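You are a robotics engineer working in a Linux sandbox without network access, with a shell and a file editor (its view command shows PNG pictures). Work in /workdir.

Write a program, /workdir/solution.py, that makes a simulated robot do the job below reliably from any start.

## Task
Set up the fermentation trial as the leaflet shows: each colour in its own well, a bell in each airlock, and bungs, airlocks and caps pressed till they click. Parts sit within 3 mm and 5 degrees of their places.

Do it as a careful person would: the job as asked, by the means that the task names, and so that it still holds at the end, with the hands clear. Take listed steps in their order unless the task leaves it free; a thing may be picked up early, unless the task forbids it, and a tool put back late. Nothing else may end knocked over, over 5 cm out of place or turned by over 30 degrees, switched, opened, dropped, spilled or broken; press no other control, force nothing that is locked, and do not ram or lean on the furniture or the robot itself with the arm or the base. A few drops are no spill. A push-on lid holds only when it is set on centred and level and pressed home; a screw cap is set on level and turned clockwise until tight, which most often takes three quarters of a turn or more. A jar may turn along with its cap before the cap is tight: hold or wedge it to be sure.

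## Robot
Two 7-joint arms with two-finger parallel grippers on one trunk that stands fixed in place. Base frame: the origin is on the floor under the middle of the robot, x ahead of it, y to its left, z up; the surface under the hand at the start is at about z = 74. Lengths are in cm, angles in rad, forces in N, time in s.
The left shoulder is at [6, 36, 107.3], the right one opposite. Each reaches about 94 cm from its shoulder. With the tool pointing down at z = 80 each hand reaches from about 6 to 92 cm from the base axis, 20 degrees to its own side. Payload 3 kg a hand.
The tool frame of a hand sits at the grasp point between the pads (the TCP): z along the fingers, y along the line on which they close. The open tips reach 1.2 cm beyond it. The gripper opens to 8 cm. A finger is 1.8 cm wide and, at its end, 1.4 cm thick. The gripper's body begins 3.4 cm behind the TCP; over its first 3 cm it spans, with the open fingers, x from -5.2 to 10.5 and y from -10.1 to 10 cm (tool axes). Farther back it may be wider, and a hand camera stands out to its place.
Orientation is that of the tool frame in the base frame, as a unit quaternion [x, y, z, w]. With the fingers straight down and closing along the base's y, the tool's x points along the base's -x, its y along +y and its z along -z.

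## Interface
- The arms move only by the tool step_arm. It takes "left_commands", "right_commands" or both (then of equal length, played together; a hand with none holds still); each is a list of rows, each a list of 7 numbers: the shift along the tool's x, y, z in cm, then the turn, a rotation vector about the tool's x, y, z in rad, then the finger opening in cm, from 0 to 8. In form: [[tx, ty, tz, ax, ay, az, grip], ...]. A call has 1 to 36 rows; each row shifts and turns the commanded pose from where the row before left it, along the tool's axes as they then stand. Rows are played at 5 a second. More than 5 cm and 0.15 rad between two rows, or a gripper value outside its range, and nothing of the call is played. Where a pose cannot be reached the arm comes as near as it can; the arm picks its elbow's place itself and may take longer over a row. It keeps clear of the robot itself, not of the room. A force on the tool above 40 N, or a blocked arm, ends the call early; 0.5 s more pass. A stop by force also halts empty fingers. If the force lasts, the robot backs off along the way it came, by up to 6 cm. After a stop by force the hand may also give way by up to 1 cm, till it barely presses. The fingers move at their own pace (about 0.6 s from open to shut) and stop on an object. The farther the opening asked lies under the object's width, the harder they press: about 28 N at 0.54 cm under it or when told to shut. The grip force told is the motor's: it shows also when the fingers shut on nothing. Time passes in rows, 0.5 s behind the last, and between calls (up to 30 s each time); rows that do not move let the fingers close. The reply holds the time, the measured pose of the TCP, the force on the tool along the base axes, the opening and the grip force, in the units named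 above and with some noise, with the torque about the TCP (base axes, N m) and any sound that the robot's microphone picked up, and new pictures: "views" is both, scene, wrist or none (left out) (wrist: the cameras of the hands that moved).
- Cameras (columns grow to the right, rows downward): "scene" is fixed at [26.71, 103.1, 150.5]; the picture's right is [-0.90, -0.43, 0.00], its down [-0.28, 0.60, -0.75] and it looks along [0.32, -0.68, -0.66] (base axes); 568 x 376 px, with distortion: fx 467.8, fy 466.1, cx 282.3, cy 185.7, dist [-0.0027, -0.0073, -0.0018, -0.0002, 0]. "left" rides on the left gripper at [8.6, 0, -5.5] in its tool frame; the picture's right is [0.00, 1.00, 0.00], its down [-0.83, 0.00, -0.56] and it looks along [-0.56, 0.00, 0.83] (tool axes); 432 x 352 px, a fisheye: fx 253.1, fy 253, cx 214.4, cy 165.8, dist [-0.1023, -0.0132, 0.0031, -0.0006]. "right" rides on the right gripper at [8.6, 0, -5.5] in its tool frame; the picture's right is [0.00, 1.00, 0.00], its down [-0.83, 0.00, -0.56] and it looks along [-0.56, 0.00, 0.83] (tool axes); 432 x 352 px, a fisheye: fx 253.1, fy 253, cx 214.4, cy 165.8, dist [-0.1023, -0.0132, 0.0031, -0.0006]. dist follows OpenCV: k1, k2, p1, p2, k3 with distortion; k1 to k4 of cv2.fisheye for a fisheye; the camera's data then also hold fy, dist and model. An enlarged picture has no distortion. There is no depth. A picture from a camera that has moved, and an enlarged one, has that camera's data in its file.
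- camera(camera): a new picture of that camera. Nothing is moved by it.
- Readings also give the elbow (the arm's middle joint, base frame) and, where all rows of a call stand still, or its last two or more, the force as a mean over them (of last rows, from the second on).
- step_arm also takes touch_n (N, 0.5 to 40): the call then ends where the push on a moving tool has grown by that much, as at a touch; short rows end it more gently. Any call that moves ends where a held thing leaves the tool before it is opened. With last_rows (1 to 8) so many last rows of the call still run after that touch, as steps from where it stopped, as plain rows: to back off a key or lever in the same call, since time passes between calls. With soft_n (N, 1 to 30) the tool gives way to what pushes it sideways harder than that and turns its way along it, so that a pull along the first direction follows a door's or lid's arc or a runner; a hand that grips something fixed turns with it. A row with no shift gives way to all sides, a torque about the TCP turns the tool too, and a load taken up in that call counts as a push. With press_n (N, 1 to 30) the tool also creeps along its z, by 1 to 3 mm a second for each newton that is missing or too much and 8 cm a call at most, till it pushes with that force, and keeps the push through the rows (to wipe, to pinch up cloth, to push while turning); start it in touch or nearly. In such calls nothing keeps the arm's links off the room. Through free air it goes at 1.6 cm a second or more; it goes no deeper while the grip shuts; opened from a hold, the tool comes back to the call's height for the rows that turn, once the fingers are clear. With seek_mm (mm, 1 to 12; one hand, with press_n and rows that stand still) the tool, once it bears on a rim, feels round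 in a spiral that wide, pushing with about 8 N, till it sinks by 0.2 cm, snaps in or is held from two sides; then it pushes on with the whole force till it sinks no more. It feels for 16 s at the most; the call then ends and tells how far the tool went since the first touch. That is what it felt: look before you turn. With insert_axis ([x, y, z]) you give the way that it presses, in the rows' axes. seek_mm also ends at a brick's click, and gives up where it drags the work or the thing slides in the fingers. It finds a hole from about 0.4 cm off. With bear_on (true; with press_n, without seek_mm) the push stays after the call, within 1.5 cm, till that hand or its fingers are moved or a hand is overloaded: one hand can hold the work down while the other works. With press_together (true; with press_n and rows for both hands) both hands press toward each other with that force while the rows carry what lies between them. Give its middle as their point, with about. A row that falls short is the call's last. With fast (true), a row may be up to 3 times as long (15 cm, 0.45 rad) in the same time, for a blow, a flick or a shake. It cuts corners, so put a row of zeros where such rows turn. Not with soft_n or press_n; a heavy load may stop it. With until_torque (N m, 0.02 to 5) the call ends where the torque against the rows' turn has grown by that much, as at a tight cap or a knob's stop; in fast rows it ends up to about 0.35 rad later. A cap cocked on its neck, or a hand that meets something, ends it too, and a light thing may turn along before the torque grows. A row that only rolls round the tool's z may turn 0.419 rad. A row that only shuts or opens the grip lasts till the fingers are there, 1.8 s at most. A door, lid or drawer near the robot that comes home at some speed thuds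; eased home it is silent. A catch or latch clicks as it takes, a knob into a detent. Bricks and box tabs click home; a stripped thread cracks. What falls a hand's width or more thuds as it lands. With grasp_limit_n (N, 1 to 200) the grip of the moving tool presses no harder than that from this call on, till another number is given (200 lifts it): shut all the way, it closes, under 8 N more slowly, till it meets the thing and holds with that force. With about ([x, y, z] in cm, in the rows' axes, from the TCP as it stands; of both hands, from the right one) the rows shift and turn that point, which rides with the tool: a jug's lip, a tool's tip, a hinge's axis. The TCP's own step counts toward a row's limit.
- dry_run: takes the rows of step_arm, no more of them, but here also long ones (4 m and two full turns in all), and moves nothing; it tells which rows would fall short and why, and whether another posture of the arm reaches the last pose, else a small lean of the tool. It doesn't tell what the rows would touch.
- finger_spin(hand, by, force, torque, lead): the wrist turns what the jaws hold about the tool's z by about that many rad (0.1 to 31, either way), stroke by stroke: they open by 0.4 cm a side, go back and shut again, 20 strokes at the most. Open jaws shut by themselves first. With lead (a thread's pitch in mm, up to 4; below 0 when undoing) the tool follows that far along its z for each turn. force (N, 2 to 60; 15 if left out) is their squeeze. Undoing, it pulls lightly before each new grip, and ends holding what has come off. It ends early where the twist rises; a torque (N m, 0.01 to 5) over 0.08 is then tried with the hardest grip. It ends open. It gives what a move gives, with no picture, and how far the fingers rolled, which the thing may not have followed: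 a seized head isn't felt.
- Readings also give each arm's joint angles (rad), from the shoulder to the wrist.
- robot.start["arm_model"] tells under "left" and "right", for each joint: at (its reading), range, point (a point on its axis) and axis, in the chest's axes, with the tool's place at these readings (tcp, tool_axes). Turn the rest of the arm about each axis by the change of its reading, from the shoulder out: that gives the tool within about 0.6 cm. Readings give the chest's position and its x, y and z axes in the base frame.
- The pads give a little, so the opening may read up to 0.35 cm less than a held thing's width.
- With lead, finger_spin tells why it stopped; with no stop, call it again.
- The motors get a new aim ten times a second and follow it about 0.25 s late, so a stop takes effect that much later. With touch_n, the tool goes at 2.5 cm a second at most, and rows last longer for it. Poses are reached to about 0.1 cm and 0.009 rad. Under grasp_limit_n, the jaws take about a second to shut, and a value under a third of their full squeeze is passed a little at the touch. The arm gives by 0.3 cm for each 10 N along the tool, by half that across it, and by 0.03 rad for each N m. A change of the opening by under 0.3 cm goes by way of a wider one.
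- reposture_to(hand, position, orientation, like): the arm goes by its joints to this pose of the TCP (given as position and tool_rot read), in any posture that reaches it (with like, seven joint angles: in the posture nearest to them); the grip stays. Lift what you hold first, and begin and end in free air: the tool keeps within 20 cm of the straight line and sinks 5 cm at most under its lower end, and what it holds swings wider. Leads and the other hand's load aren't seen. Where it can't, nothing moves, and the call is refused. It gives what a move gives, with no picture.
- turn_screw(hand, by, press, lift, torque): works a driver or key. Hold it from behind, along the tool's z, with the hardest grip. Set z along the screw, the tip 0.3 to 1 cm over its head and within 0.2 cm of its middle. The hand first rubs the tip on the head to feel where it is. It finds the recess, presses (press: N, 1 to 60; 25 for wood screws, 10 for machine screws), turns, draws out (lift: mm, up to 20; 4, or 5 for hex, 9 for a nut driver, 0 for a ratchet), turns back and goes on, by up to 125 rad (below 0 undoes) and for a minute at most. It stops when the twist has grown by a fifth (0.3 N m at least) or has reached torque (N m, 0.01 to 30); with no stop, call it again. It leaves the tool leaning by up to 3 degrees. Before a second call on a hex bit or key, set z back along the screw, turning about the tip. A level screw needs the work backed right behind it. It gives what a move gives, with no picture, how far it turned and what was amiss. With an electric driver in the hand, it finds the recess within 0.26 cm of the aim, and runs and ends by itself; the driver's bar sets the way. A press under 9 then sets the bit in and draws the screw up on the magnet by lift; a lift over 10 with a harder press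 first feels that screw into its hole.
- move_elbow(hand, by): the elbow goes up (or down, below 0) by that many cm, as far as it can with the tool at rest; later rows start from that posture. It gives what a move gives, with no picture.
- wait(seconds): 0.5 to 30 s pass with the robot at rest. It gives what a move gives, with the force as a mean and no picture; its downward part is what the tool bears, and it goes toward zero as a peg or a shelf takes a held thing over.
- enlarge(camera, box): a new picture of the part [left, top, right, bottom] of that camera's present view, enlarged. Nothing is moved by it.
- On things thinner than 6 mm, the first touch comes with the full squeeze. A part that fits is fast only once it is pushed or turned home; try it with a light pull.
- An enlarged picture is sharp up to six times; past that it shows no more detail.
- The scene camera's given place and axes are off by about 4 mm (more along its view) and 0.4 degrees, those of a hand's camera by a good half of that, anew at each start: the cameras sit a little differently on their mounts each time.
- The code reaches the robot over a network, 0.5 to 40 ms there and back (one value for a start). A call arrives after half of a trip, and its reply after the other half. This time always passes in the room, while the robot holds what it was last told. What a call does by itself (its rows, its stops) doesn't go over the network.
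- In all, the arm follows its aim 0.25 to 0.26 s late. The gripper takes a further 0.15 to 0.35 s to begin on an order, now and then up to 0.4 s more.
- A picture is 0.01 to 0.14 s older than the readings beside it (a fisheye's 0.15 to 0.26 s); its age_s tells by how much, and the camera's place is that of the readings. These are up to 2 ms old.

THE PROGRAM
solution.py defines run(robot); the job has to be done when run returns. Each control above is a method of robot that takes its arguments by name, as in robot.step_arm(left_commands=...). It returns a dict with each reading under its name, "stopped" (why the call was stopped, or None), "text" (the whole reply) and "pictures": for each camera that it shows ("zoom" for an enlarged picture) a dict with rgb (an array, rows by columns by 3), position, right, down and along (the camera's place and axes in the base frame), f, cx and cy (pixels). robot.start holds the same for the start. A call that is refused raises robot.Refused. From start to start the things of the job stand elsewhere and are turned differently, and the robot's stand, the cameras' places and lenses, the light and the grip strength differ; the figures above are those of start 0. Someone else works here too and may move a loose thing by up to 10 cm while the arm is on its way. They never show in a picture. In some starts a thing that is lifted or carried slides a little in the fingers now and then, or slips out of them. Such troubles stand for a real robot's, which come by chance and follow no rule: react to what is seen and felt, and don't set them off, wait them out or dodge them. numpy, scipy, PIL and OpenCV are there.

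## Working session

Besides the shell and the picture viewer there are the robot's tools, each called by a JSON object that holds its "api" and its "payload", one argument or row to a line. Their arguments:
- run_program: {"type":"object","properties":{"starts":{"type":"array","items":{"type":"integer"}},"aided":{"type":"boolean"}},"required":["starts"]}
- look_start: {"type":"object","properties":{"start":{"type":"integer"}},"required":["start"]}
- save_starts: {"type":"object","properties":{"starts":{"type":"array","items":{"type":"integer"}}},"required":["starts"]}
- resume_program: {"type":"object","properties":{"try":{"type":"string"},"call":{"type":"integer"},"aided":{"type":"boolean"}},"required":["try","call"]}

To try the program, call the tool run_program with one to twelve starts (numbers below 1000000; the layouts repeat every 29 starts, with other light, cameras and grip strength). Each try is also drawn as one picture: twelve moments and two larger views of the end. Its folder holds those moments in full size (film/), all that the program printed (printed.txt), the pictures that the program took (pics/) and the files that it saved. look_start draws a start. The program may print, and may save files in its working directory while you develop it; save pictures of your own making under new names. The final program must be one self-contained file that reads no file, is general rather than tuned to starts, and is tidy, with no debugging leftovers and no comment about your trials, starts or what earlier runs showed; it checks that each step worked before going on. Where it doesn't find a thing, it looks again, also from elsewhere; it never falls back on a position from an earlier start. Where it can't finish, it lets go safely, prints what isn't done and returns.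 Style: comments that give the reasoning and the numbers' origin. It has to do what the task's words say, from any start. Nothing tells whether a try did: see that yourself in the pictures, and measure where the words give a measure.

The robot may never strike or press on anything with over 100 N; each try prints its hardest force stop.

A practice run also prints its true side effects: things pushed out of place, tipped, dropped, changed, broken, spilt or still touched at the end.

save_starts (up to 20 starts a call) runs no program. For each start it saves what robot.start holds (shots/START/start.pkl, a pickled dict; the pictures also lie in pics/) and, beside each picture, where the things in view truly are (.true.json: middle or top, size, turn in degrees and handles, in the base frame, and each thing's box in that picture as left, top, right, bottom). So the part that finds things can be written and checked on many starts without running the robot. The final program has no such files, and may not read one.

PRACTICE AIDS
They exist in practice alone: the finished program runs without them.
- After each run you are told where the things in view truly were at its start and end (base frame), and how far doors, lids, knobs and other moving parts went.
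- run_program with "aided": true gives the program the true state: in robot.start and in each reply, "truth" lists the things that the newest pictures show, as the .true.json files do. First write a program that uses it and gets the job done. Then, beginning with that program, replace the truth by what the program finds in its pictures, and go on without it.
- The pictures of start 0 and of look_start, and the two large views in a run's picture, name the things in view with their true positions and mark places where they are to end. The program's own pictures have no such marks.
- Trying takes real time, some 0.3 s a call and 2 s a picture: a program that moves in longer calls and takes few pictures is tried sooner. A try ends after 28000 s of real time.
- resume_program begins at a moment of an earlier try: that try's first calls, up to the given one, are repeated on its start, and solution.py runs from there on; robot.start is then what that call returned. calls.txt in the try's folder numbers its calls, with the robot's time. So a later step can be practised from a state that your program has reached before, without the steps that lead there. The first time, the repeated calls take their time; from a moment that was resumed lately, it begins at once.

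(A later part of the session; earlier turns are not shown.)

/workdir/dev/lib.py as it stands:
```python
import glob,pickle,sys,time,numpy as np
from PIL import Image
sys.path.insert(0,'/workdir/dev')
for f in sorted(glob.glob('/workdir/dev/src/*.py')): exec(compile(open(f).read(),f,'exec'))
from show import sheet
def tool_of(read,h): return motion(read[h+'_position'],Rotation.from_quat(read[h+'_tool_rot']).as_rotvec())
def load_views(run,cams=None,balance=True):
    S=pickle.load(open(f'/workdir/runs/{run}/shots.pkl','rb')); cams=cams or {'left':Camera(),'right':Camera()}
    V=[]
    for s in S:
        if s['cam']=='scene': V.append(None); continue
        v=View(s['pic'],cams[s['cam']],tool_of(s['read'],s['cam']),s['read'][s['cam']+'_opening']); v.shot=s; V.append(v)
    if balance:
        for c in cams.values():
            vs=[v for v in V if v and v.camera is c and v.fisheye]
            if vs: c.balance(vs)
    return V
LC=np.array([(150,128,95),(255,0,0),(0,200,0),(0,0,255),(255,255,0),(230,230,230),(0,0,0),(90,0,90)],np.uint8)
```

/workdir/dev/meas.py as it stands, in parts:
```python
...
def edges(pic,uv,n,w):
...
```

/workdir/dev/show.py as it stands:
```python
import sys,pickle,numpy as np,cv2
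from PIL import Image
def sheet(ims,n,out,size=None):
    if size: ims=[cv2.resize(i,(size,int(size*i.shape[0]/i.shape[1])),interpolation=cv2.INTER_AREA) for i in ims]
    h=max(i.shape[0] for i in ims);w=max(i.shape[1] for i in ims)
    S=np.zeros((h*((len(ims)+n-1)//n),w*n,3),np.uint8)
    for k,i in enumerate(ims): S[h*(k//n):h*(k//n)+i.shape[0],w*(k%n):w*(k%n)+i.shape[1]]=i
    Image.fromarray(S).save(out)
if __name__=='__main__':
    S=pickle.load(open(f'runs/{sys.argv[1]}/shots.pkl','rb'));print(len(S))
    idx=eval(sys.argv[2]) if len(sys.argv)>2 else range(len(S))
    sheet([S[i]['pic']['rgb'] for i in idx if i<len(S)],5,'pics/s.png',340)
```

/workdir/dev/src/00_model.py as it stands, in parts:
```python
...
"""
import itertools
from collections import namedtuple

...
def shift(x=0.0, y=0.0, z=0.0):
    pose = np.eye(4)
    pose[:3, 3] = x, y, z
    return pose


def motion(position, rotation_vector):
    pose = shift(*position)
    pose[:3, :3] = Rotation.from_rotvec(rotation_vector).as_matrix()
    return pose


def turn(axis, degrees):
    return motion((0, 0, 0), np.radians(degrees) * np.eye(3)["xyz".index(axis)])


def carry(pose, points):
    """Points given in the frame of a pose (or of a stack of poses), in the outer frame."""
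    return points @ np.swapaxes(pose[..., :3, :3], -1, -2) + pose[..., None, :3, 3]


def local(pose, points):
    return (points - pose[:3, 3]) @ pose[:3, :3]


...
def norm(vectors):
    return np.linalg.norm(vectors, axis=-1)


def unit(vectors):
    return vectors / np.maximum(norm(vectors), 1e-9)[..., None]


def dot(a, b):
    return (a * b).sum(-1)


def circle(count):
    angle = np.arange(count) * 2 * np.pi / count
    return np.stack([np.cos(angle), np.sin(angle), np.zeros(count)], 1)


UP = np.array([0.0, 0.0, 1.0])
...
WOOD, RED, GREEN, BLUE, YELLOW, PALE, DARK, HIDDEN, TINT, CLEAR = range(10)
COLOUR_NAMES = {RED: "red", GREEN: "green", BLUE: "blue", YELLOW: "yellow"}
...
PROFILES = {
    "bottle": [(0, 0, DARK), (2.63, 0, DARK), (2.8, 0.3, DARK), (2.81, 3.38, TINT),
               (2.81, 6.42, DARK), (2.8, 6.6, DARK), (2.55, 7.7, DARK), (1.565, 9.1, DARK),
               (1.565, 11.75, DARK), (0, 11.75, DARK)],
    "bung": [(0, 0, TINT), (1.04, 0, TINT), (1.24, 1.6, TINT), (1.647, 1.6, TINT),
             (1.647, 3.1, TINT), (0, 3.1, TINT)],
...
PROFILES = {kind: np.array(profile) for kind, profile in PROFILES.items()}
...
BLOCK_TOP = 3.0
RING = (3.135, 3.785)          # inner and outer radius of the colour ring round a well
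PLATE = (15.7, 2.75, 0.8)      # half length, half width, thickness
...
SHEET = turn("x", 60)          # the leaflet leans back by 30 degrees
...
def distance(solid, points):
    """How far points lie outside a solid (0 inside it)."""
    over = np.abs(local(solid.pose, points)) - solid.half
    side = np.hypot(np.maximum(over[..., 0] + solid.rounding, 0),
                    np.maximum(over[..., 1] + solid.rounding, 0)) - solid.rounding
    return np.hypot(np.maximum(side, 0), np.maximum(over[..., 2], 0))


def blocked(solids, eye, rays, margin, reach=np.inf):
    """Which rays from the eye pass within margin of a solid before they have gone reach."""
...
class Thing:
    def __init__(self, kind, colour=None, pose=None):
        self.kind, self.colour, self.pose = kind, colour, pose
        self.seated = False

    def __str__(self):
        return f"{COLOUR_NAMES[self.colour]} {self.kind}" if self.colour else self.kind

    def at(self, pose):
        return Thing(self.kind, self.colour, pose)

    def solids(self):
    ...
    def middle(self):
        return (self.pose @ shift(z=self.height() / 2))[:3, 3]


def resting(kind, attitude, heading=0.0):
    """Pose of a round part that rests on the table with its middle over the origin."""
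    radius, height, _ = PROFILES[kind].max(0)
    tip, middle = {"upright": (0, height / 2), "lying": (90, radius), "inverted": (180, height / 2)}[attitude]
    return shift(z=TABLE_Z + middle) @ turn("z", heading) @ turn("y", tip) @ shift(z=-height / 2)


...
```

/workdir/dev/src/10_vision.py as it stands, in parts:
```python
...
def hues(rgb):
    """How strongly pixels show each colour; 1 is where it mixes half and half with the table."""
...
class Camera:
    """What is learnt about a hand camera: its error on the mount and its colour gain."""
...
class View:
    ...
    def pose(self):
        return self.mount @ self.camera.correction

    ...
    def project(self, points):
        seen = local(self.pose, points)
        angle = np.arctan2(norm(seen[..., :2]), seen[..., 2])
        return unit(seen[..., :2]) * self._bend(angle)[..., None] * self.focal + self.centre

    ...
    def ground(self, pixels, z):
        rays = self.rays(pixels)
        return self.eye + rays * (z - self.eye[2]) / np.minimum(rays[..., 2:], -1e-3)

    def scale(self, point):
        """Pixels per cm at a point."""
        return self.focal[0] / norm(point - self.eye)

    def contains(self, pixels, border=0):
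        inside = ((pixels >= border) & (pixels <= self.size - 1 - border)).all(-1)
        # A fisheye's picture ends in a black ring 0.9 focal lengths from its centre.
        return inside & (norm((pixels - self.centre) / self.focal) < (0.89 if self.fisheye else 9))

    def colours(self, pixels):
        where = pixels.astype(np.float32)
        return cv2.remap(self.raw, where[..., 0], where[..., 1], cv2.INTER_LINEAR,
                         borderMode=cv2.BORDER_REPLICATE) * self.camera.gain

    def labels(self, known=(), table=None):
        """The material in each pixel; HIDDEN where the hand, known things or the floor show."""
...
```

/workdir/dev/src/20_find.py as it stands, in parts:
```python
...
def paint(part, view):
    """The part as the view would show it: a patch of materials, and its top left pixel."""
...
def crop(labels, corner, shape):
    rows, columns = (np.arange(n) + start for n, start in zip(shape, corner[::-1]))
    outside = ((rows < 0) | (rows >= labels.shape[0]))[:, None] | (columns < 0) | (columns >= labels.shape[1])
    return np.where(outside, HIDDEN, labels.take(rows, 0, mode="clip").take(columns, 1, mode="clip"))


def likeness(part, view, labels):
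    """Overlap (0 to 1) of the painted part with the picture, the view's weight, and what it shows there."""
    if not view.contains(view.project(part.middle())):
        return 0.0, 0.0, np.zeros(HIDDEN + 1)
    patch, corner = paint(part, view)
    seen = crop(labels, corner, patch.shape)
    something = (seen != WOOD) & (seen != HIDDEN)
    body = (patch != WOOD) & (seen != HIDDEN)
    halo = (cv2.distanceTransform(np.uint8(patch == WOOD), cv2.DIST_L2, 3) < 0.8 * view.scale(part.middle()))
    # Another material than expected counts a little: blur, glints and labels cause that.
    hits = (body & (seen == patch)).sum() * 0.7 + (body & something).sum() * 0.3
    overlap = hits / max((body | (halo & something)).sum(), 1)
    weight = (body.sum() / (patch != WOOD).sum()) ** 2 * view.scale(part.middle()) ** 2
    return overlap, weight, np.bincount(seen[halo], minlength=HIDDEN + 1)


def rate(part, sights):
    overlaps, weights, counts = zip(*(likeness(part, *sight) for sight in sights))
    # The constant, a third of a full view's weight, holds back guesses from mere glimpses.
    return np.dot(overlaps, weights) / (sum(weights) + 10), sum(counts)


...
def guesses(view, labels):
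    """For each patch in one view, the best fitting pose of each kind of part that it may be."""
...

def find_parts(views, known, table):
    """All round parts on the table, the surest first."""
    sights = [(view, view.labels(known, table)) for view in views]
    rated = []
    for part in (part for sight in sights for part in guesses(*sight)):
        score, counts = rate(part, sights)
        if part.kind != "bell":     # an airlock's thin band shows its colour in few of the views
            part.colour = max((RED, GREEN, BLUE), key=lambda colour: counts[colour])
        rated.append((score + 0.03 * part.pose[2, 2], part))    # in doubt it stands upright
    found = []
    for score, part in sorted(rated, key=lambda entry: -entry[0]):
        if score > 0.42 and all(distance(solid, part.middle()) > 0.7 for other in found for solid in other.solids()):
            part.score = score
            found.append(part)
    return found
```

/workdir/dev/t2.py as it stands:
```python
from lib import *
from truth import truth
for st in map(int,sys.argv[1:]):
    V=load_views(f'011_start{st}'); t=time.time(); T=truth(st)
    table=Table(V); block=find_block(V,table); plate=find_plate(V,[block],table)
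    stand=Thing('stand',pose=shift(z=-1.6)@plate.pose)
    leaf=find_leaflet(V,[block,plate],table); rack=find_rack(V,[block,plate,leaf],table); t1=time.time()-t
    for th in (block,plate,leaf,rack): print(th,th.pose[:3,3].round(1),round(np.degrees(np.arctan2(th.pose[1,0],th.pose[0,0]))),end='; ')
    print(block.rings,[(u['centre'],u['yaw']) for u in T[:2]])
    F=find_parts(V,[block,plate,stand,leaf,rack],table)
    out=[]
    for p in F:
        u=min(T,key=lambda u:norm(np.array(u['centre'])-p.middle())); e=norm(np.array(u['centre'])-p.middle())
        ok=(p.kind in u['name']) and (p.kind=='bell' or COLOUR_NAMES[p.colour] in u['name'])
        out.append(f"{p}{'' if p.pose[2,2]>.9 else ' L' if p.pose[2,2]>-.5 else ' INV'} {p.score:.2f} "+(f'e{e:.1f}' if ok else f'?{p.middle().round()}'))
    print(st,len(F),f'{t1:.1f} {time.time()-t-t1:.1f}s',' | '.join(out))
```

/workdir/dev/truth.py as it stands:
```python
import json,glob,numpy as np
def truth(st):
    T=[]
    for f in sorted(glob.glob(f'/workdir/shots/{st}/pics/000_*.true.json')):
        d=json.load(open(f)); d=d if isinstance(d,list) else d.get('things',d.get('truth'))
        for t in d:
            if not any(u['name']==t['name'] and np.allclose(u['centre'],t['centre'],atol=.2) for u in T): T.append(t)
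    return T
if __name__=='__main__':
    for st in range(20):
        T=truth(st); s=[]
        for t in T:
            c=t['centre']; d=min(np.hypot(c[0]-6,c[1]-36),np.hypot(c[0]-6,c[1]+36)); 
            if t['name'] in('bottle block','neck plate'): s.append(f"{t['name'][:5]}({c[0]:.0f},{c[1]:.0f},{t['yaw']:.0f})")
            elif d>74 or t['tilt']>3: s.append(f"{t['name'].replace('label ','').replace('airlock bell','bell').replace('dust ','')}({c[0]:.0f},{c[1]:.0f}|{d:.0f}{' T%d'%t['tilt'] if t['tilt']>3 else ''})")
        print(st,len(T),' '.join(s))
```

```bash
cd /workdir/dev; python - <<'E'
s=open('src/20_find.py').read()
s=s.replace('''                patch, corner = paint(part, view)
                painted = np.argwhere(patch).mean(0)[::-1] + corner
                part.pose = shift(*(view.ground(centre, z) - view.ground(painted, z))) @ part.pose
''','''                for _ in range(2):      # line up the centre of what would be in sight
                    patch, corner = paint(part, view)
                    shown = np.argwhere((patch != WOOD) & (crop(labels, corner, patch.shape) != HIDDEN))
                    painted = shown.mean(0)[::-1] + corner if len(shown) else centre
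                    part.pose = shift(*(view.ground(centre, z) - view.ground(painted, z))) @ part.pose
''')
a=s.index('def find_parts')
s=s[:a]+'''def polish(part, sights):
    """Slide and turn a part to where it agrees best with all views; returns that agreement."""
    score = rate(part, sights)[0]
    for step in (0.8, 0.4, 0.2):
        moves = [shift(x=step), shift(y=step)] + [turn("z", 20 * step)] * (abs(part.pose[2, 2]) < 0.5)
        for move in moves + [np.linalg.inv(move) for move in moves]:
            about = shift(*part.middle())
            moved = part.at(about @ move @ np.linalg.inv(about) @ part.pose)
            better = rate(moved, sights)[0]
            if better > score:
                score, part.pose = better, moved.pose
    return score


def find_parts(views, known, table):
    """All round parts on the table, the surest first."""
    sights = [(view, view.labels(known, table)) for view in views]
    rated = [(*rate(part, sights), part) for sight in sights for part in guesses(*sight)]
    candidates = []
    for score, counts, part in sorted(rated, key=lambda entry: -entry[0]):
        if score < 0.25 or any(other.kind == part.kind and norm(other.middle() - part.middle()) < 2
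                               and dot(other.pose[:3, 2], part.pose[:3, 2]) > 0.5 for other in candidates):
            continue
        if part.kind != "bell":     # an airlock's thin band shows its colour in few of the views
            part.colour = max((RED, GREEN, BLUE), key=lambda colour: counts[colour])
        part.score = polish(part, sights) + 0.03 * part.pose[2, 2]     # in doubt it stands upright
        candidates.append(part)
    found = []
    for part in sorted(candidates, key=lambda part: -part.score):
        room = 0.8 * PROFILES[part.kind][:, 0].max()
        if part.score > 0.45 and all(distance(solid, part.middle()) > room
                                     for other in found for solid in other.solids()):
            found.append(part)
    return found
'''
open('src/20_find.py','w').write(s)
E
cat > src/30_measure.py <<'E'


# ---------------------------------------------------------------- measuring by edges
# An edge sample is a row: a point (3), the edge's direction (3), a direction into the
# material that it bounds (3), and that material.

def edge_rows(points, along, inward, material):
    columns = [np.broadcast_to(part, points.shape) for part in (points, along, inward)]
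    return np.column_stack(columns + [np.broadcast_to(material, len(points))])


def line_edge(start, end, inward, material, spacing):
    start, end = np.array(start, float), np.array(end, float)
    count = max(1, int(norm(end - start) / spacing))
    points = start + (np.arange(count)[:, None] + 0.5) / count * (end - start)
    return edge_rows(points, unit(end - start), inward, material)


def ring_edge(x, z, radius, material, inside):
    radial = circle(max(10, int(12 * radius)))
    return edge_rows([x, 0, z] + radius * radial, np.cross(UP, radial), -radial if inside else radial, material)


def round_edges(part, eye):
    """Outlines and colour borders of a round part, for an eye given in the part's frame."""
    profile = PROFILES[part.kind]
    materials = np.where(profile[:, 2] == TINT, part.colour, profile[:, 2])
    slopes = unit(np.diff(profile[:, :2], axis=0))
    rows = []
    for i in range(1, len(profile) - 1):
        (radius, z, _), radial = profile[i], circle(max(12, int(26 * profile[i, 0])))
        points = radius * radial + z * UP
        below, above = (radial * dr + dz * UP for dr, dz in slopes[i - 1:i + 1])
        seen_below, seen_above = (dot(radial * dz - dr * UP, eye - points) > 0 for dr, dz in slopes[i - 1:i + 1])
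        border = materials[i - 1] != materials[i] or materials[i] == CLEAR
        use_below = seen_below & (~seen_above | (materials[i - 1] < materials[i]))
        rows.append(edge_rows(points, np.cross(UP, radial), np.where(use_below[:, None], -below, above),
                              np.where(use_below, materials[i - 1], materials[i]))
                    [(seen_below != seen_above) | (border & seen_below)])
        # The two lines along which the sight grazes the face above this circle.
        (dr, dz), (next_radius, next_z, _) = slopes[i], profile[i + 1]
        grazing = (radius + dr / max(dz, 1e-6) * (eye[2] - z)) / max(norm(eye[:2]), 1e-6)
        if next_z - z > 0.4 and abs(grazing) < 0.95:
            for side in (-1, 1):
                angle = np.arctan2(eye[1], eye[0]) + side * np.arccos(grazing)
                out = np.array([np.cos(angle), np.sin(angle), 0])
                rows.append(line_edge(radius * out + z * UP, next_radius * out + next_z * UP, -out, materials[i], 0.25))
    rows = np.vstack(rows)
    path = rows[:, None, :3] + unit(eye - rows[:, None, :3]) * np.arange(0.1, 12, 0.15)[:, None]
    width = np.interp(path[..., 2], profile[1:-1, 1], profile[1:-1, 0], left=0, right=0)
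    return rows[~(norm(path[..., :2]) < width - 0.04).any(1)]      # not behind the part itself


def strip_edges(half_length, half_width, z):
    return [row for side in (-1, 1) for row in (
        line_edge((1 - half_length, side * half_width, z), (half_length - 1, side * half_width, z), (0, -side, 0), PALE, 0.8),
        line_edge((side * half_length, 1 - half_width, z), (side * half_length, half_width - 1, z), (-side, 0, 0), PALE, 0.4))]


def edges_of(thing, eye):
    if thing.kind in PROFILES:
        return round_edges(thing, local(thing.pose, eye))
    if thing.kind == "block":
        rows = [ring_edge(x, BLOCK_TOP, radius, colour, radius == RING[1])
                for x, colour in zip(WELLS, thing.rings) for radius in RING]
    elif thing.kind == "plate":
        rows = strip_edges(*PLATE) + [ring_edge(x, PLATE[2], radius, PALE, False)
                                      for places, radius in ((WELLS, NECK_HOLE), (PINS, PIN_HOLE)) for x in places]
    elif thing.kind == "rack":
        rows = strip_edges(9.5, 2.0, 3.3)
    else:
        up_sheet = SHEET[:3, 1]
        rows = [line_edge((-21, 0, 0), (21, 0, 0), up_sheet, PALE, 0.8)] + [
            line_edge((x, 0, 0), (x, 0, 0) + 20 * up_sheet, (-np.sign(x), 0, 0), PALE, 0.8) for x in (-21, 21)]
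    return np.vstack(rows)


def visible_edges(thing, view, others):
    """The thing's edge samples, in the base frame, that nothing hides from the view."""
    rows = edges_of(thing, view.eye)
    rows[:, :3] = carry(thing.pose, rows[:, :3])
    rows[:, 3:9] = (rows[:, 3:9].reshape(-1, 3) @ thing.pose[:3, :3].T).reshape(-1, 6)
    sight = rows[:, :3] - view.eye
    solids = view.hand + [solid for other in others for solid in other.solids()]
    hidden = blocked(solids, view.eye, unit(sight), 0.08, norm(sight) - 0.3)
    return rows[~hidden & view.contains(view.project(rows[:, :3]), 4)]


def edge_evidence(view, rows, reach):
    """Look across each edge sample, reach cm to both sides.

    Returns the samples' pixels and normals, the offsets looked at (in pixels), and for each
    sample and offset how much an edge of the right kind shows there (0 to 1).
    """
    pixels = view.project(rows[:, :3])
    along = unit(view.project(rows[:, :3] + 0.01 * rows[:, 3:6]) - pixels)
    normals = along[:, ::-1] * [1, -1]
    normals *= -np.sign(dot(view.project(rows[:, :3] + 0.01 * rows[:, 6:9]) - pixels, normals) + 1e-9)[:, None]
    count = int(2 * reach * view.scale(rows[:, :3].mean(0))) + 12
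    offsets = np.arange(-count, count + 1) * 0.5
    across = pixels[:, None] + offsets[:, None] * normals[:, None]
    rgb = sum(view.colours(across + aside * along[:, None]) for aside in (-1.5, 0, 1.5)) / 3
    slope = norm(ndimage.gaussian_filter1d(rgb, 1.5, axis=1, order=1)) * 2

    # Going outwards, the sample's material has to fade: by hue, by darkness or by paleness.
    hue, light = hues(rgb), np.log(rgb[..., 2] + rgb[..., 1] + 20)
    material = rows[:, 9:]
    signal = np.select([material == colour for colour in COLOUR_NAMES] + [material == DARK],
                       [hue[colour] for colour in COLOUR_NAMES] + [-light / 0.25], light / 0.08)
    fade = np.roll(signal, 5, 1) - np.roll(signal, -5, 1)
    fade = np.where(material == CLEAR, np.abs(fade) * 2, fade)
    peak = (slope >= np.roll(slope, 1, 1)) & (slope > np.roll(slope, -1, 1)) & view.contains(across, 2)
    evidence = peak * np.clip(fade, 0, 1) * slope / (slope + 1.5)      # grain gives slopes of about 1
    evidence[:, :5] = evidence[:, -5:] = 0
    before, after = np.roll(slope, 1, 1), np.roll(slope, -1, 1)
    exact = offsets + 0.25 * (after - before) / np.maximum(2 * slope - before - after, 1e-6)
    return pixels, normals, np.where(peak, exact, offsets), evidence


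class Fit:
    """Moves a thing, within a given spread, until its edges lie on those in the views.

    The six unknowns are a shift and a turn in the axes of `frame`; `spread` holds their
    standard deviations.  With `camera`, that camera's error on its mount is fitted as well.
    """

    def __init__(self, thing, views, spread, others=(), frame=None, camera=None):
        self.thing, self.views, self.others, self.camera = thing.at(thing.pose), views, others, camera
        self.frame = shift(*thing.middle()) if frame is None else frame
        self.start = np.linalg.inv(self.frame) @ thing.pose
        # A hand camera sits about 0.2 cm and 0.25 degrees off its stated place.
        self.spread = np.maximum(np.r_[spread, [0.25] * 3 + [0.006] * 3 if camera else []], 1e-4)
        self.state = np.zeros(len(self.spread))
        random = np.random.default_rng(0)
        for share in (1.0, 0.4, 0.15):
            self._search(share * self.spread * random.standard_normal((3000, len(self.state))))
        for tolerance in (3, 2, 1.3, 1, 1):
            self._refine(tolerance)
        self._apply(self.state)
        self.pose = self.thing.pose

    def _apply(self, state):
        self.thing.pose = self.frame @ motion(state[:3], state[3:6]) @ self.start
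        if self.camera:
            self.camera.correction = motion(state[6:9], state[9:])

    def _look(self, view, reach):
        """Edge evidence at the present state, and how each unknown moves the samples across their edges."""
        self._apply(self.state)
        rows = visible_edges(self.thing, view, self.others)
        if len(rows) < 8:
            return None
        pixels, normals, offsets, evidence = edge_evidence(view, rows, reach)
        own, gradient = local(self.thing.pose, rows[:, :3]), []
        for nudge in np.eye(len(self.state)) * 1e-4:
            self._apply(self.state + nudge)
            gradient.append(dot(view.project(carry(self.thing.pose, own)) - pixels, normals) / 1e-4)
        # An edge counts as met within a pixel, or within the 0.03 cm to which sizes are known.
        return np.transpose(gradient), offsets, evidence, max(1.0, 0.03 * view.scale(self.thing.middle()))

    def _looks(self, reach):
        return [look for look in (self._look(view, reach) for view in self.views) if look]

    def _search(self, steps):
        """Take the best of many random steps, so that no stray edge nearby catches the fit."""
        steps[0] = 0
        score = np.zeros(len(steps))
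        samples = 0
        for gradient, offsets, evidence, slack in self._looks(3 * steps[:, :3].std(0).max() + 0.3):
            moved = steps @ gradient.T
            blur = 2 * max(slack, 0.15 * np.sqrt((moved ** 2).mean()))
            soft = np.minimum(ndimage.gaussian_filter1d(evidence, blur, axis=1, mode="constant") * 2.5 * blur, 1)
            index = np.clip(np.rint(2 * moved).astype(int) + offsets.shape[1] // 2, 0, offsets.shape[1] - 1)
            score += soft[np.arange(len(soft)), index].sum(1)
            samples += len(soft)
        prior = (((self.state + steps) / self.spread) ** 2).sum(1)
        self.state = self.state + steps[np.argmax(score / max(samples, 1) - 0.008 * prior)]

    def _refine(self, tolerance):
        """One step of weighted least squares towards the nearest edges."""
        information, pull = np.diag(self.spread ** -2.0), -self.state / self.spread ** 2
        met = []
        for gradient, offsets, evidence, slack in self._looks(0.3):
            weights = evidence * np.exp(-0.5 * (offsets / (1.3 * tolerance * slack)) ** 2)
            nearest = np.arange(len(weights)), weights.argmax(1)
            # Neighbouring samples share their errors: a view is worth about 30 free ones.
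            weight = weights[nearest] * min(1, 30 / len(weights)) / (0.5 * slack) ** 2
            information += gradient.T @ (gradient * weight[:, None])
            pull += gradient.T @ (weight * offsets[nearest])
            met += list(weights[nearest] > 0.25)
        self.state = self.state + np.linalg.solve(information, pull)
        self.samples, self.support = len(met), np.mean(met) if met else 0.0
E
python - <<'E'
s=open('/workdir/dev/src/00_model.py').read()
s=s.replace('''        self.seated = False
''','''        self.seated = False
        self.rings = ()     # of the block: the wells' colours
        self.score = 0.0    # how well it matched the pictures when it was found
''').replace("        return Thing(self.kind, self.colour, pose)\n","        twin = copy.copy(self)\n        twin.pose = pose\n        return twin\n").replace("import itertools\n","import copy\nimport itertools\n")
open('/workdir/dev/src/00_model.py','w').write(s)
E
cat >> lib.py <<'E'
def draw(view,things,others=(),k=1):
    im=np.clip(view.picture['rgb']*view.camera.gain,0,255).astype(np.uint8).copy()
    if k>1: im=cv2.resize(im,None,fx=k,fy=k,interpolation=cv2.INTER_CUBIC)
    for th in things:
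        r=visible_edges(th,view,[o for o in others if o is not th])
        for u in view.project(r[:,:3]): cv2.circle(im,tuple(np.rint(((u+.5)*k-.5)*16).astype(int)),16,(255,255,0) if th.kind!='bell' else (255,0,255),-1,cv2.LINE_AA,4)
    return im
def yaw_of(p): return round(float(np.degrees(np.arctan2(p[1,0],p[0,0]))),2)
E
cat > t3.py <<'E'
from lib import *
cams={'left':Camera(),'right':Camera()}
V=load_views('007_start0',cams,False)[1::2]; print(len(V),[v.fisheye for v in V])
cams['left'].gain=np.float32([1.05,1.05,1.05])
block=Thing('block',pose=shift(65.9,19.6,74)@turn('z',-88)); block.rings=(RED,GREEN,BLUE)
t=time.time();f=Fit(block,V,[.5,.5,.1,.002,.002,.03],camera=cams['left']); print(f.pose[:3,3].round(3),yaw_of(f.pose),f.state[6:].round(4),f.support,time.time()-t); block.pose=f.pose
V=load_views('008_start0',cams,False); rng=np.random.default_rng(1); ims=[]
for i,(kind,col,xy) in enumerate([('bottle',GREEN,(58.1,48.4)),('bung',RED,(55.2,27.2)),('airlock',RED,(51,17.3)),('cap',RED,(42.8,10.2)),('bell',YELLOW,(44.1,-5.9))]):
    for v in V[3*i:3*i+3]:
        R=[]
        for k in range(4):
            p=Thing(kind,col,shift(*(np.array(xy)+rng.normal(0,.5,2)))@resting(kind,'upright')); t=time.time()
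            f=Fit(p,[v],[.7,.7,.03,.003,.003,0]); R.append([*f.pose[:3,3],f.support])
        print(kind,np.mean(R,0).round(3),np.std(R,0).round(3),f.samples,round(time.time()-t,2)); ims.append(draw(v,[f.thing]))
sheet(ims,5,'/workdir/pics/s.png',340)
E
python t3.py; python t2.py 9 10 13 | cut -c1-700
```

```text
14 [False, False, False, False, False, False, False, False, False, False, False, False, False, False]
[65.563 20.028 73.961] -89.91 [ 0.1227  0.1749 -0.1324 -0.005  -0.0024 -0.0046] 1.0 1.292999505996704
bottle [58.221 48.427 73.954  0.868] [0. 0. 0. 0.] 219 0.13
bottle [58.224 48.386 73.958  0.866] [0. 0. 0. 0.] 217 0.13
bottle [58.192 48.418 74.01   0.912] [0. 0. 0. 0.] 204 0.14
bung [55.303 27.209 73.974  0.892] [0.001 0.001 0.001 0.   ] 74 0.08
bung [55.327 27.201 73.961  0.886] [0.    0.001 0.    0.   ] 70 0.08
bung [55.305 27.225 73.986  1.   ] [0. 0. 0. 0.] 54 0.07
airlock [51.186 17.331 73.904  0.928] [0.001 0.001 0.    0.003] 170 0.18
airlock [51.114 17.301 73.934  0.951] [0. 0. 0. 0.] 163 0.12
airlock [51.061 17.359 73.949  0.918] [0.001 0.001 0.    0.013] 149 0.12
cap [42.809 10.288 74.008  0.984] [0.    0.001 0.001 0.   ] 61 0.07
cap [42.868 10.246 74.033  1.   ] [0. 0. 0. 0.] 61 0.07
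cap [42.827 10.211 74.052  1.   ] [0. 0. 0. 0.] 63 0.07
bell [44.166 -5.931 73.965  1.   ] [0. 0. 0. 0.] 50 0.05
bell [44.163 -5.919 73.963  1.   ] [0. 0. 0. 0.] 51 0.06
bell [44.161 -5.911 73.991  1.   ] [0. 0. 0. 0.] 51 0.06
block [70.5  3.  74. ] 99; plate [83.   5.  75.6] 90; leaflet [90.5  5.5 74. ] -93; rack [ 79. -30.  74.] 90; (3, 2, 1) [([70.6, 3.5, 79.9], -80.0), ([83.1, 5.7, 76.0], -90.0)]Traceback (most recent call last):
  File "/workdir/dev/t2.py", line 10, in <module>
    F=find_parts(V,[block,plate,stand,leaf,rack],table)
  File "/workdir/dev/src/20_find.py", line 238, in find_parts
    part.score = polish(part, sights) + 0.03 * part.pose[2, 2]     # in doubt it stands upright
                 ~~~~~~^^^^^^^^^^^^^^
  File "/workdir/dev/src/20_find.py", line 217, in polish
    moves = [shift(x=step), shift(y=step)] + [turn("z", 20 * step)] * (abs(part.pose[2, 2]) < 0.5)
                                             ~~~~~~~~~~~~~~~~~~~~~~~^~~~~~~~~~~~~~~~~~~~~~~~~~~~~~
TypeError: can't multiply sequence by non-int of type 'numpy.bool'
```

View /workdir/pics/s.png

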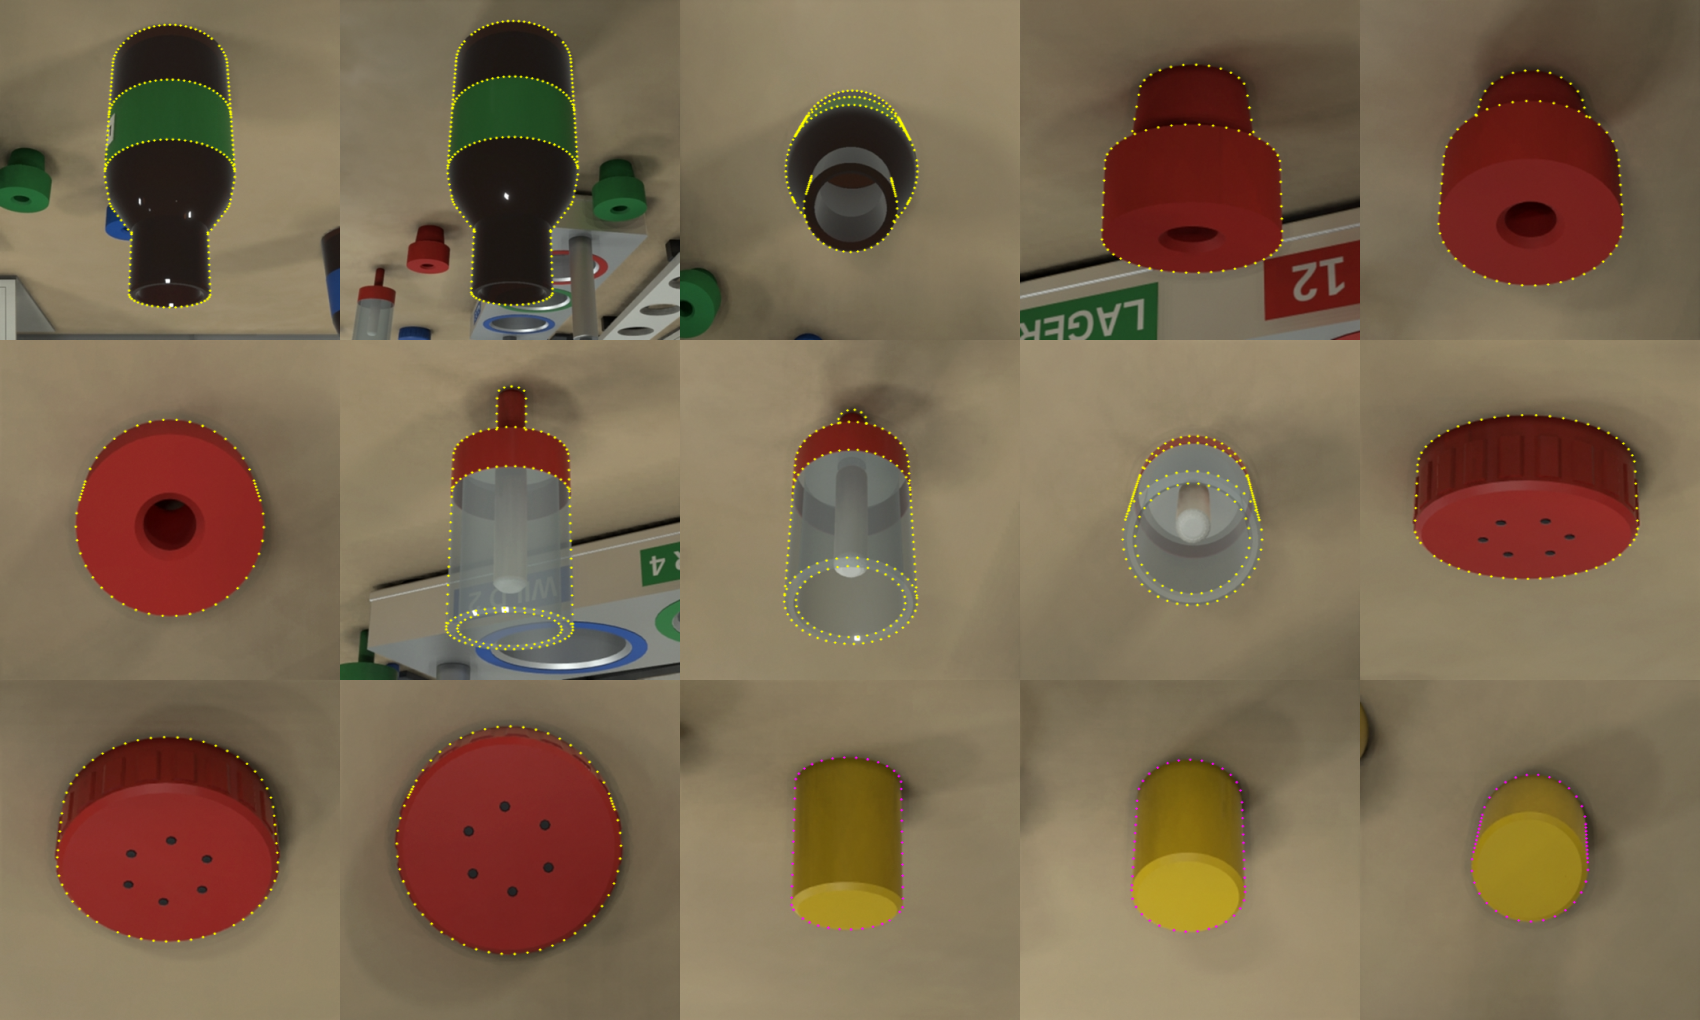

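```bash
cd /workdir/dev; sed -i 's/\[turn("z", 20 \* step)\] \* (abs(part.pose\[2, 2\]) < 0.5)/([turn("z", 20 * step)] if abs(part.pose[2, 2]) < 0.5 else [])/' src/20_find.py
cat > dims.py <<'E'
from lib import *
from scipy.optimize import minimize
def resid(thing,views,others=()):
    out=[]
    for v in views:
        rows=visible_edges(thing,v,others); px,n,off,ev=edge_evidence(v,rows,.2); sc=v.scale(thing.middle())
        w=ev*np.exp(-.5*(off/sc/.06)**2); i=np.arange(len(w)),w.argmax(1); own=local(thing.pose,rows[:,:3])
        out.append(np.c_[np.hypot(own[:,0],own[:,1]),own[:,2],off[i]/sc,w[i],np.abs(rows[:,3:6]@thing.pose[:3,2])>.3,np.full(len(w),len(out))])
    return np.vstack(out)
def report(thing,views,others=()):
    r=resid(thing,views,others); r=r[r[:,3]>.2]; P=PROFILES[thing.kind]
    for i in range(1,len(P)-1):
        for line in (0,1):
            m=(r[:,4]==line)&((np.hypot(r[:,0]-P[i,0],r[:,1]-P[i,1])<.01) if not line else (r[:,1]>P[i,1])&(r[:,1]<P[i+1,1]))
            if m.sum()>3: print('  ','line' if line else 'circ',P[i,:2],[round(float(np.median(r[m&(r[:,5]==k),2])),3) if (m&(r[:,5]==k)).sum()>2 else None for k in range(len(views))])
if __name__=='__main__':
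    cams={'left':Camera(),'right':Camera()}; cams['left'].gain=np.float32([1.05]*3)
    V=load_views('007_start0',cams,False)
    block=Thing('block',pose=shift(65.6,20,74)@turn('z',-90)); block.rings=(RED,GREEN,BLUE)
    for sl in (slice(1,15,2),slice(15,None,2),slice(1,None,2)):
        f=Fit(block,V[sl],[.5,.5,.1,.002,.002,.03],camera=cams['left']); print(f.pose[:3,3].round(3),yaw_of(f.pose),f.state[6:].round(4),f.support)
    V=load_views('008_start0',cams,False)
    for i,(kind,col,xy) in enumerate([('bottle',GREEN,(58.1,48.4)),('bung',RED,(55.2,27.2)),('airlock',RED,(51,17.3)),('cap',RED,(42.8,10.2)),('bell',YELLOW,(44.1,-5.9))]):
        p=Thing(kind,col,shift(*xy)@resting(kind,'upright')); f=Fit(p,V[3*i:3*i+3],[.3,.3,.05,.001,.001,0]); print(kind,f.pose[:3,3].round(3)); report(f.thing,V[3*i:3*i+3])
E
python dims.py;  python t2.py 9 10 13 | cut -c1-700
```

```text
[65.569 20.03  73.981] -89.91 [ 0.1237  0.178  -0.1446 -0.0051 -0.0024 -0.0047] 1.0
[65.558 20.026 73.964] -89.9 [ 0.0981  0.154  -0.1372 -0.0059 -0.0015 -0.0046] 1.0
[65.563 20.028 73.961] -89.92 [ 0.123   0.1749 -0.1324 -0.005  -0.0024 -0.0045] 1.0
bottle [58.207 48.422 73.971]
   circ [2.63 0.  ] [-0.003, -0.027, None]
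   circ [2.8 0.3] [0.008, -0.015, 0.012]
   line [2.8 0.3] [-0.04, -0.045, 0.001]
   circ [2.81 3.38] [0.002, -0.011, 0.021]
   line [2.81 3.38] [0.007, -0.002, 0.016]
   circ [2.81 6.42] [-0.002, 0.016, -0.013]
   circ [2.8 6.6] [None, None, 0.027]
   line [2.8 6.6] [0.001, -0.042, 0.025]
   circ [2.55 7.7 ] [-0.004, -0.026, -0.003]
   line [2.55 7.7 ] [-0.002, -0.008, None]
   line [1.565 9.1  ] [0.003, -0.032, -0.035]
   circ [ 1.565 11.75 ] [-0.02, -0.006, -0.022]
bung [55.316 27.213 73.968]
   circ [1.04 0.  ] [0.0, -0.011, None]
   line [1.04 0.  ] [-0.006, 0.004, None]
   circ [1.647 1.6  ] [-0.002, -0.004, 0.008]
   line [1.647 1.6  ] [0.001, -0.004, 0.004]
   circ [1.647 3.1  ] [0.001, -0.0, -0.007]
airlock [51.096 17.366 73.949]
   circ [0.43 0.  ] [-0.02, -0.072, None]
   line [0.43 0.  ] [-0.023, None, None]
   circ [1.65 2.17] [-0.011, -0.029, 0.035]
   line [1.65 2.17] [0.021, 0.017, 0.037]
   circ [1.65 3.38] [0.019, 0.051, -0.004]
   line [1.65 3.38] [-0.021, 0.007, -0.011]
   circ [1.65 7.35] [0.016, -0.005, -0.012]
   circ [1.36 7.35] [-0.026, -0.011, -0.018]
cap [42.862 10.194 73.963]
   circ [2.04 0.  ] [0.011, -0.006, 0.023]
   line [2.04 0.  ] [0.03, 0.014, 0.016]
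   circ [2.04 1.27] [0.008, 0.02, 0.005]
   circ [1.92 1.4 ] [-0.005, 0.014, None]
bell [44.163 -5.921 73.966]
   circ [1.12 0.  ] [-0.001, 0.004, 0.006]
   line [1.12 0.  ] [-0.011, -0.009, -0.001]
   circ [1.12 2.77] [-0.004, -0.005, 0.0]
   circ [1.   2.89] [0.007, -0.003, None]
block [70.5  3.  74. ] 99; plate [83.   5.  75.6] 90; leaflet [90.5  5.5 74. ] -93; rack [ 79. -30.  74.] 90; (3, 2, 1) [([70.6, 3.5, 79.9], -80.0), ([83.1, 5.7, 76.0], -90.0)]
9 14 6.7 5.5s red cap 0.88 e0.5 | red bung 0.84 e0.4 | green bung 0.79 e0.3 | green cap 0.77 e0.4 | blue cap 0.77 ?[51. 11. 75.] | yellow bell 0.73 e0.4 | blue bung 0.71 e0.4 | green airlock 0.71 e0.4 | green bottle 0.71 e0.2 | red bottle 0.70 e0.2 | blue airlock 0.67 e0.4 | yellow bell 0.66 e0.4 | blue bottle 0.65 e0.4 | yellow bell 0.55 e0.3
block [65.5 14.  74. ] 87; plate [77.5  8.5 75.6] 84; leaflet [86.5 14.  74. ] -93; rack [ 75.5 -22.   74. ] 90; (3, 2, 1) [([65.8, 14.3, 79.9], -92.0), ([77.6, 8.8, 76.0], -94.0)]
10 16 7.1 5.1s red bung 0.85 e0.1 | red cap 0.84 e0.2 | green cap 0.83 e0.1 | green bung 0.79 e0.1 | blue cap 0.76 ?[61. -6. 75.] | yellow bell 0.74 e0.3 | blue bottle 0.73 e0.2 | yellow bell 0.73 e0.3 | blue bung 0.71 e0.1 | yellow bell 0.70 e0.2 | red airlock 0.69 e0.3 | green bottle 0.68 e0.1 | green airlock 0.64 e0.2 | red bottle 0.63 e0.2 | blue airlock 0.58 e0.3 | blue airlock L 0.47 e4.1
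block [49.5  2.5 74. ] 171; plate [78.  -0.5 75.6] 90; leaflet [83.5 -1.  74. ] -90; rack [ 76. -32.  74.] 90; (3, 2, 1) [([49.7, 2.6, 79.9], -8.0), ([78.5, 0.0, 76.0], -90.0)]
13 15 6.5 5.0s red bung 0.86 e0.4 | green cap 0.83 e0.2 | red cap 0.82 e0.2 | green bung 0.81 e0.3 | yellow bell 0.77 e0.1 | blue airlock 0.76 e0.1 | red bottle 0.75 e0.3 | yellow bell 0.75 e0.2 | blue cap 0.74 ?[ 67. -10.  75.] | green airlock 0.74 e0.3 | blue bung 0.72 e0.5 | blue bottle 0.72 e0.4 | yellow bell 0.72 e0.4 | red airlock 0.69 e0.3 | green bottle 0.66 e0.3
```

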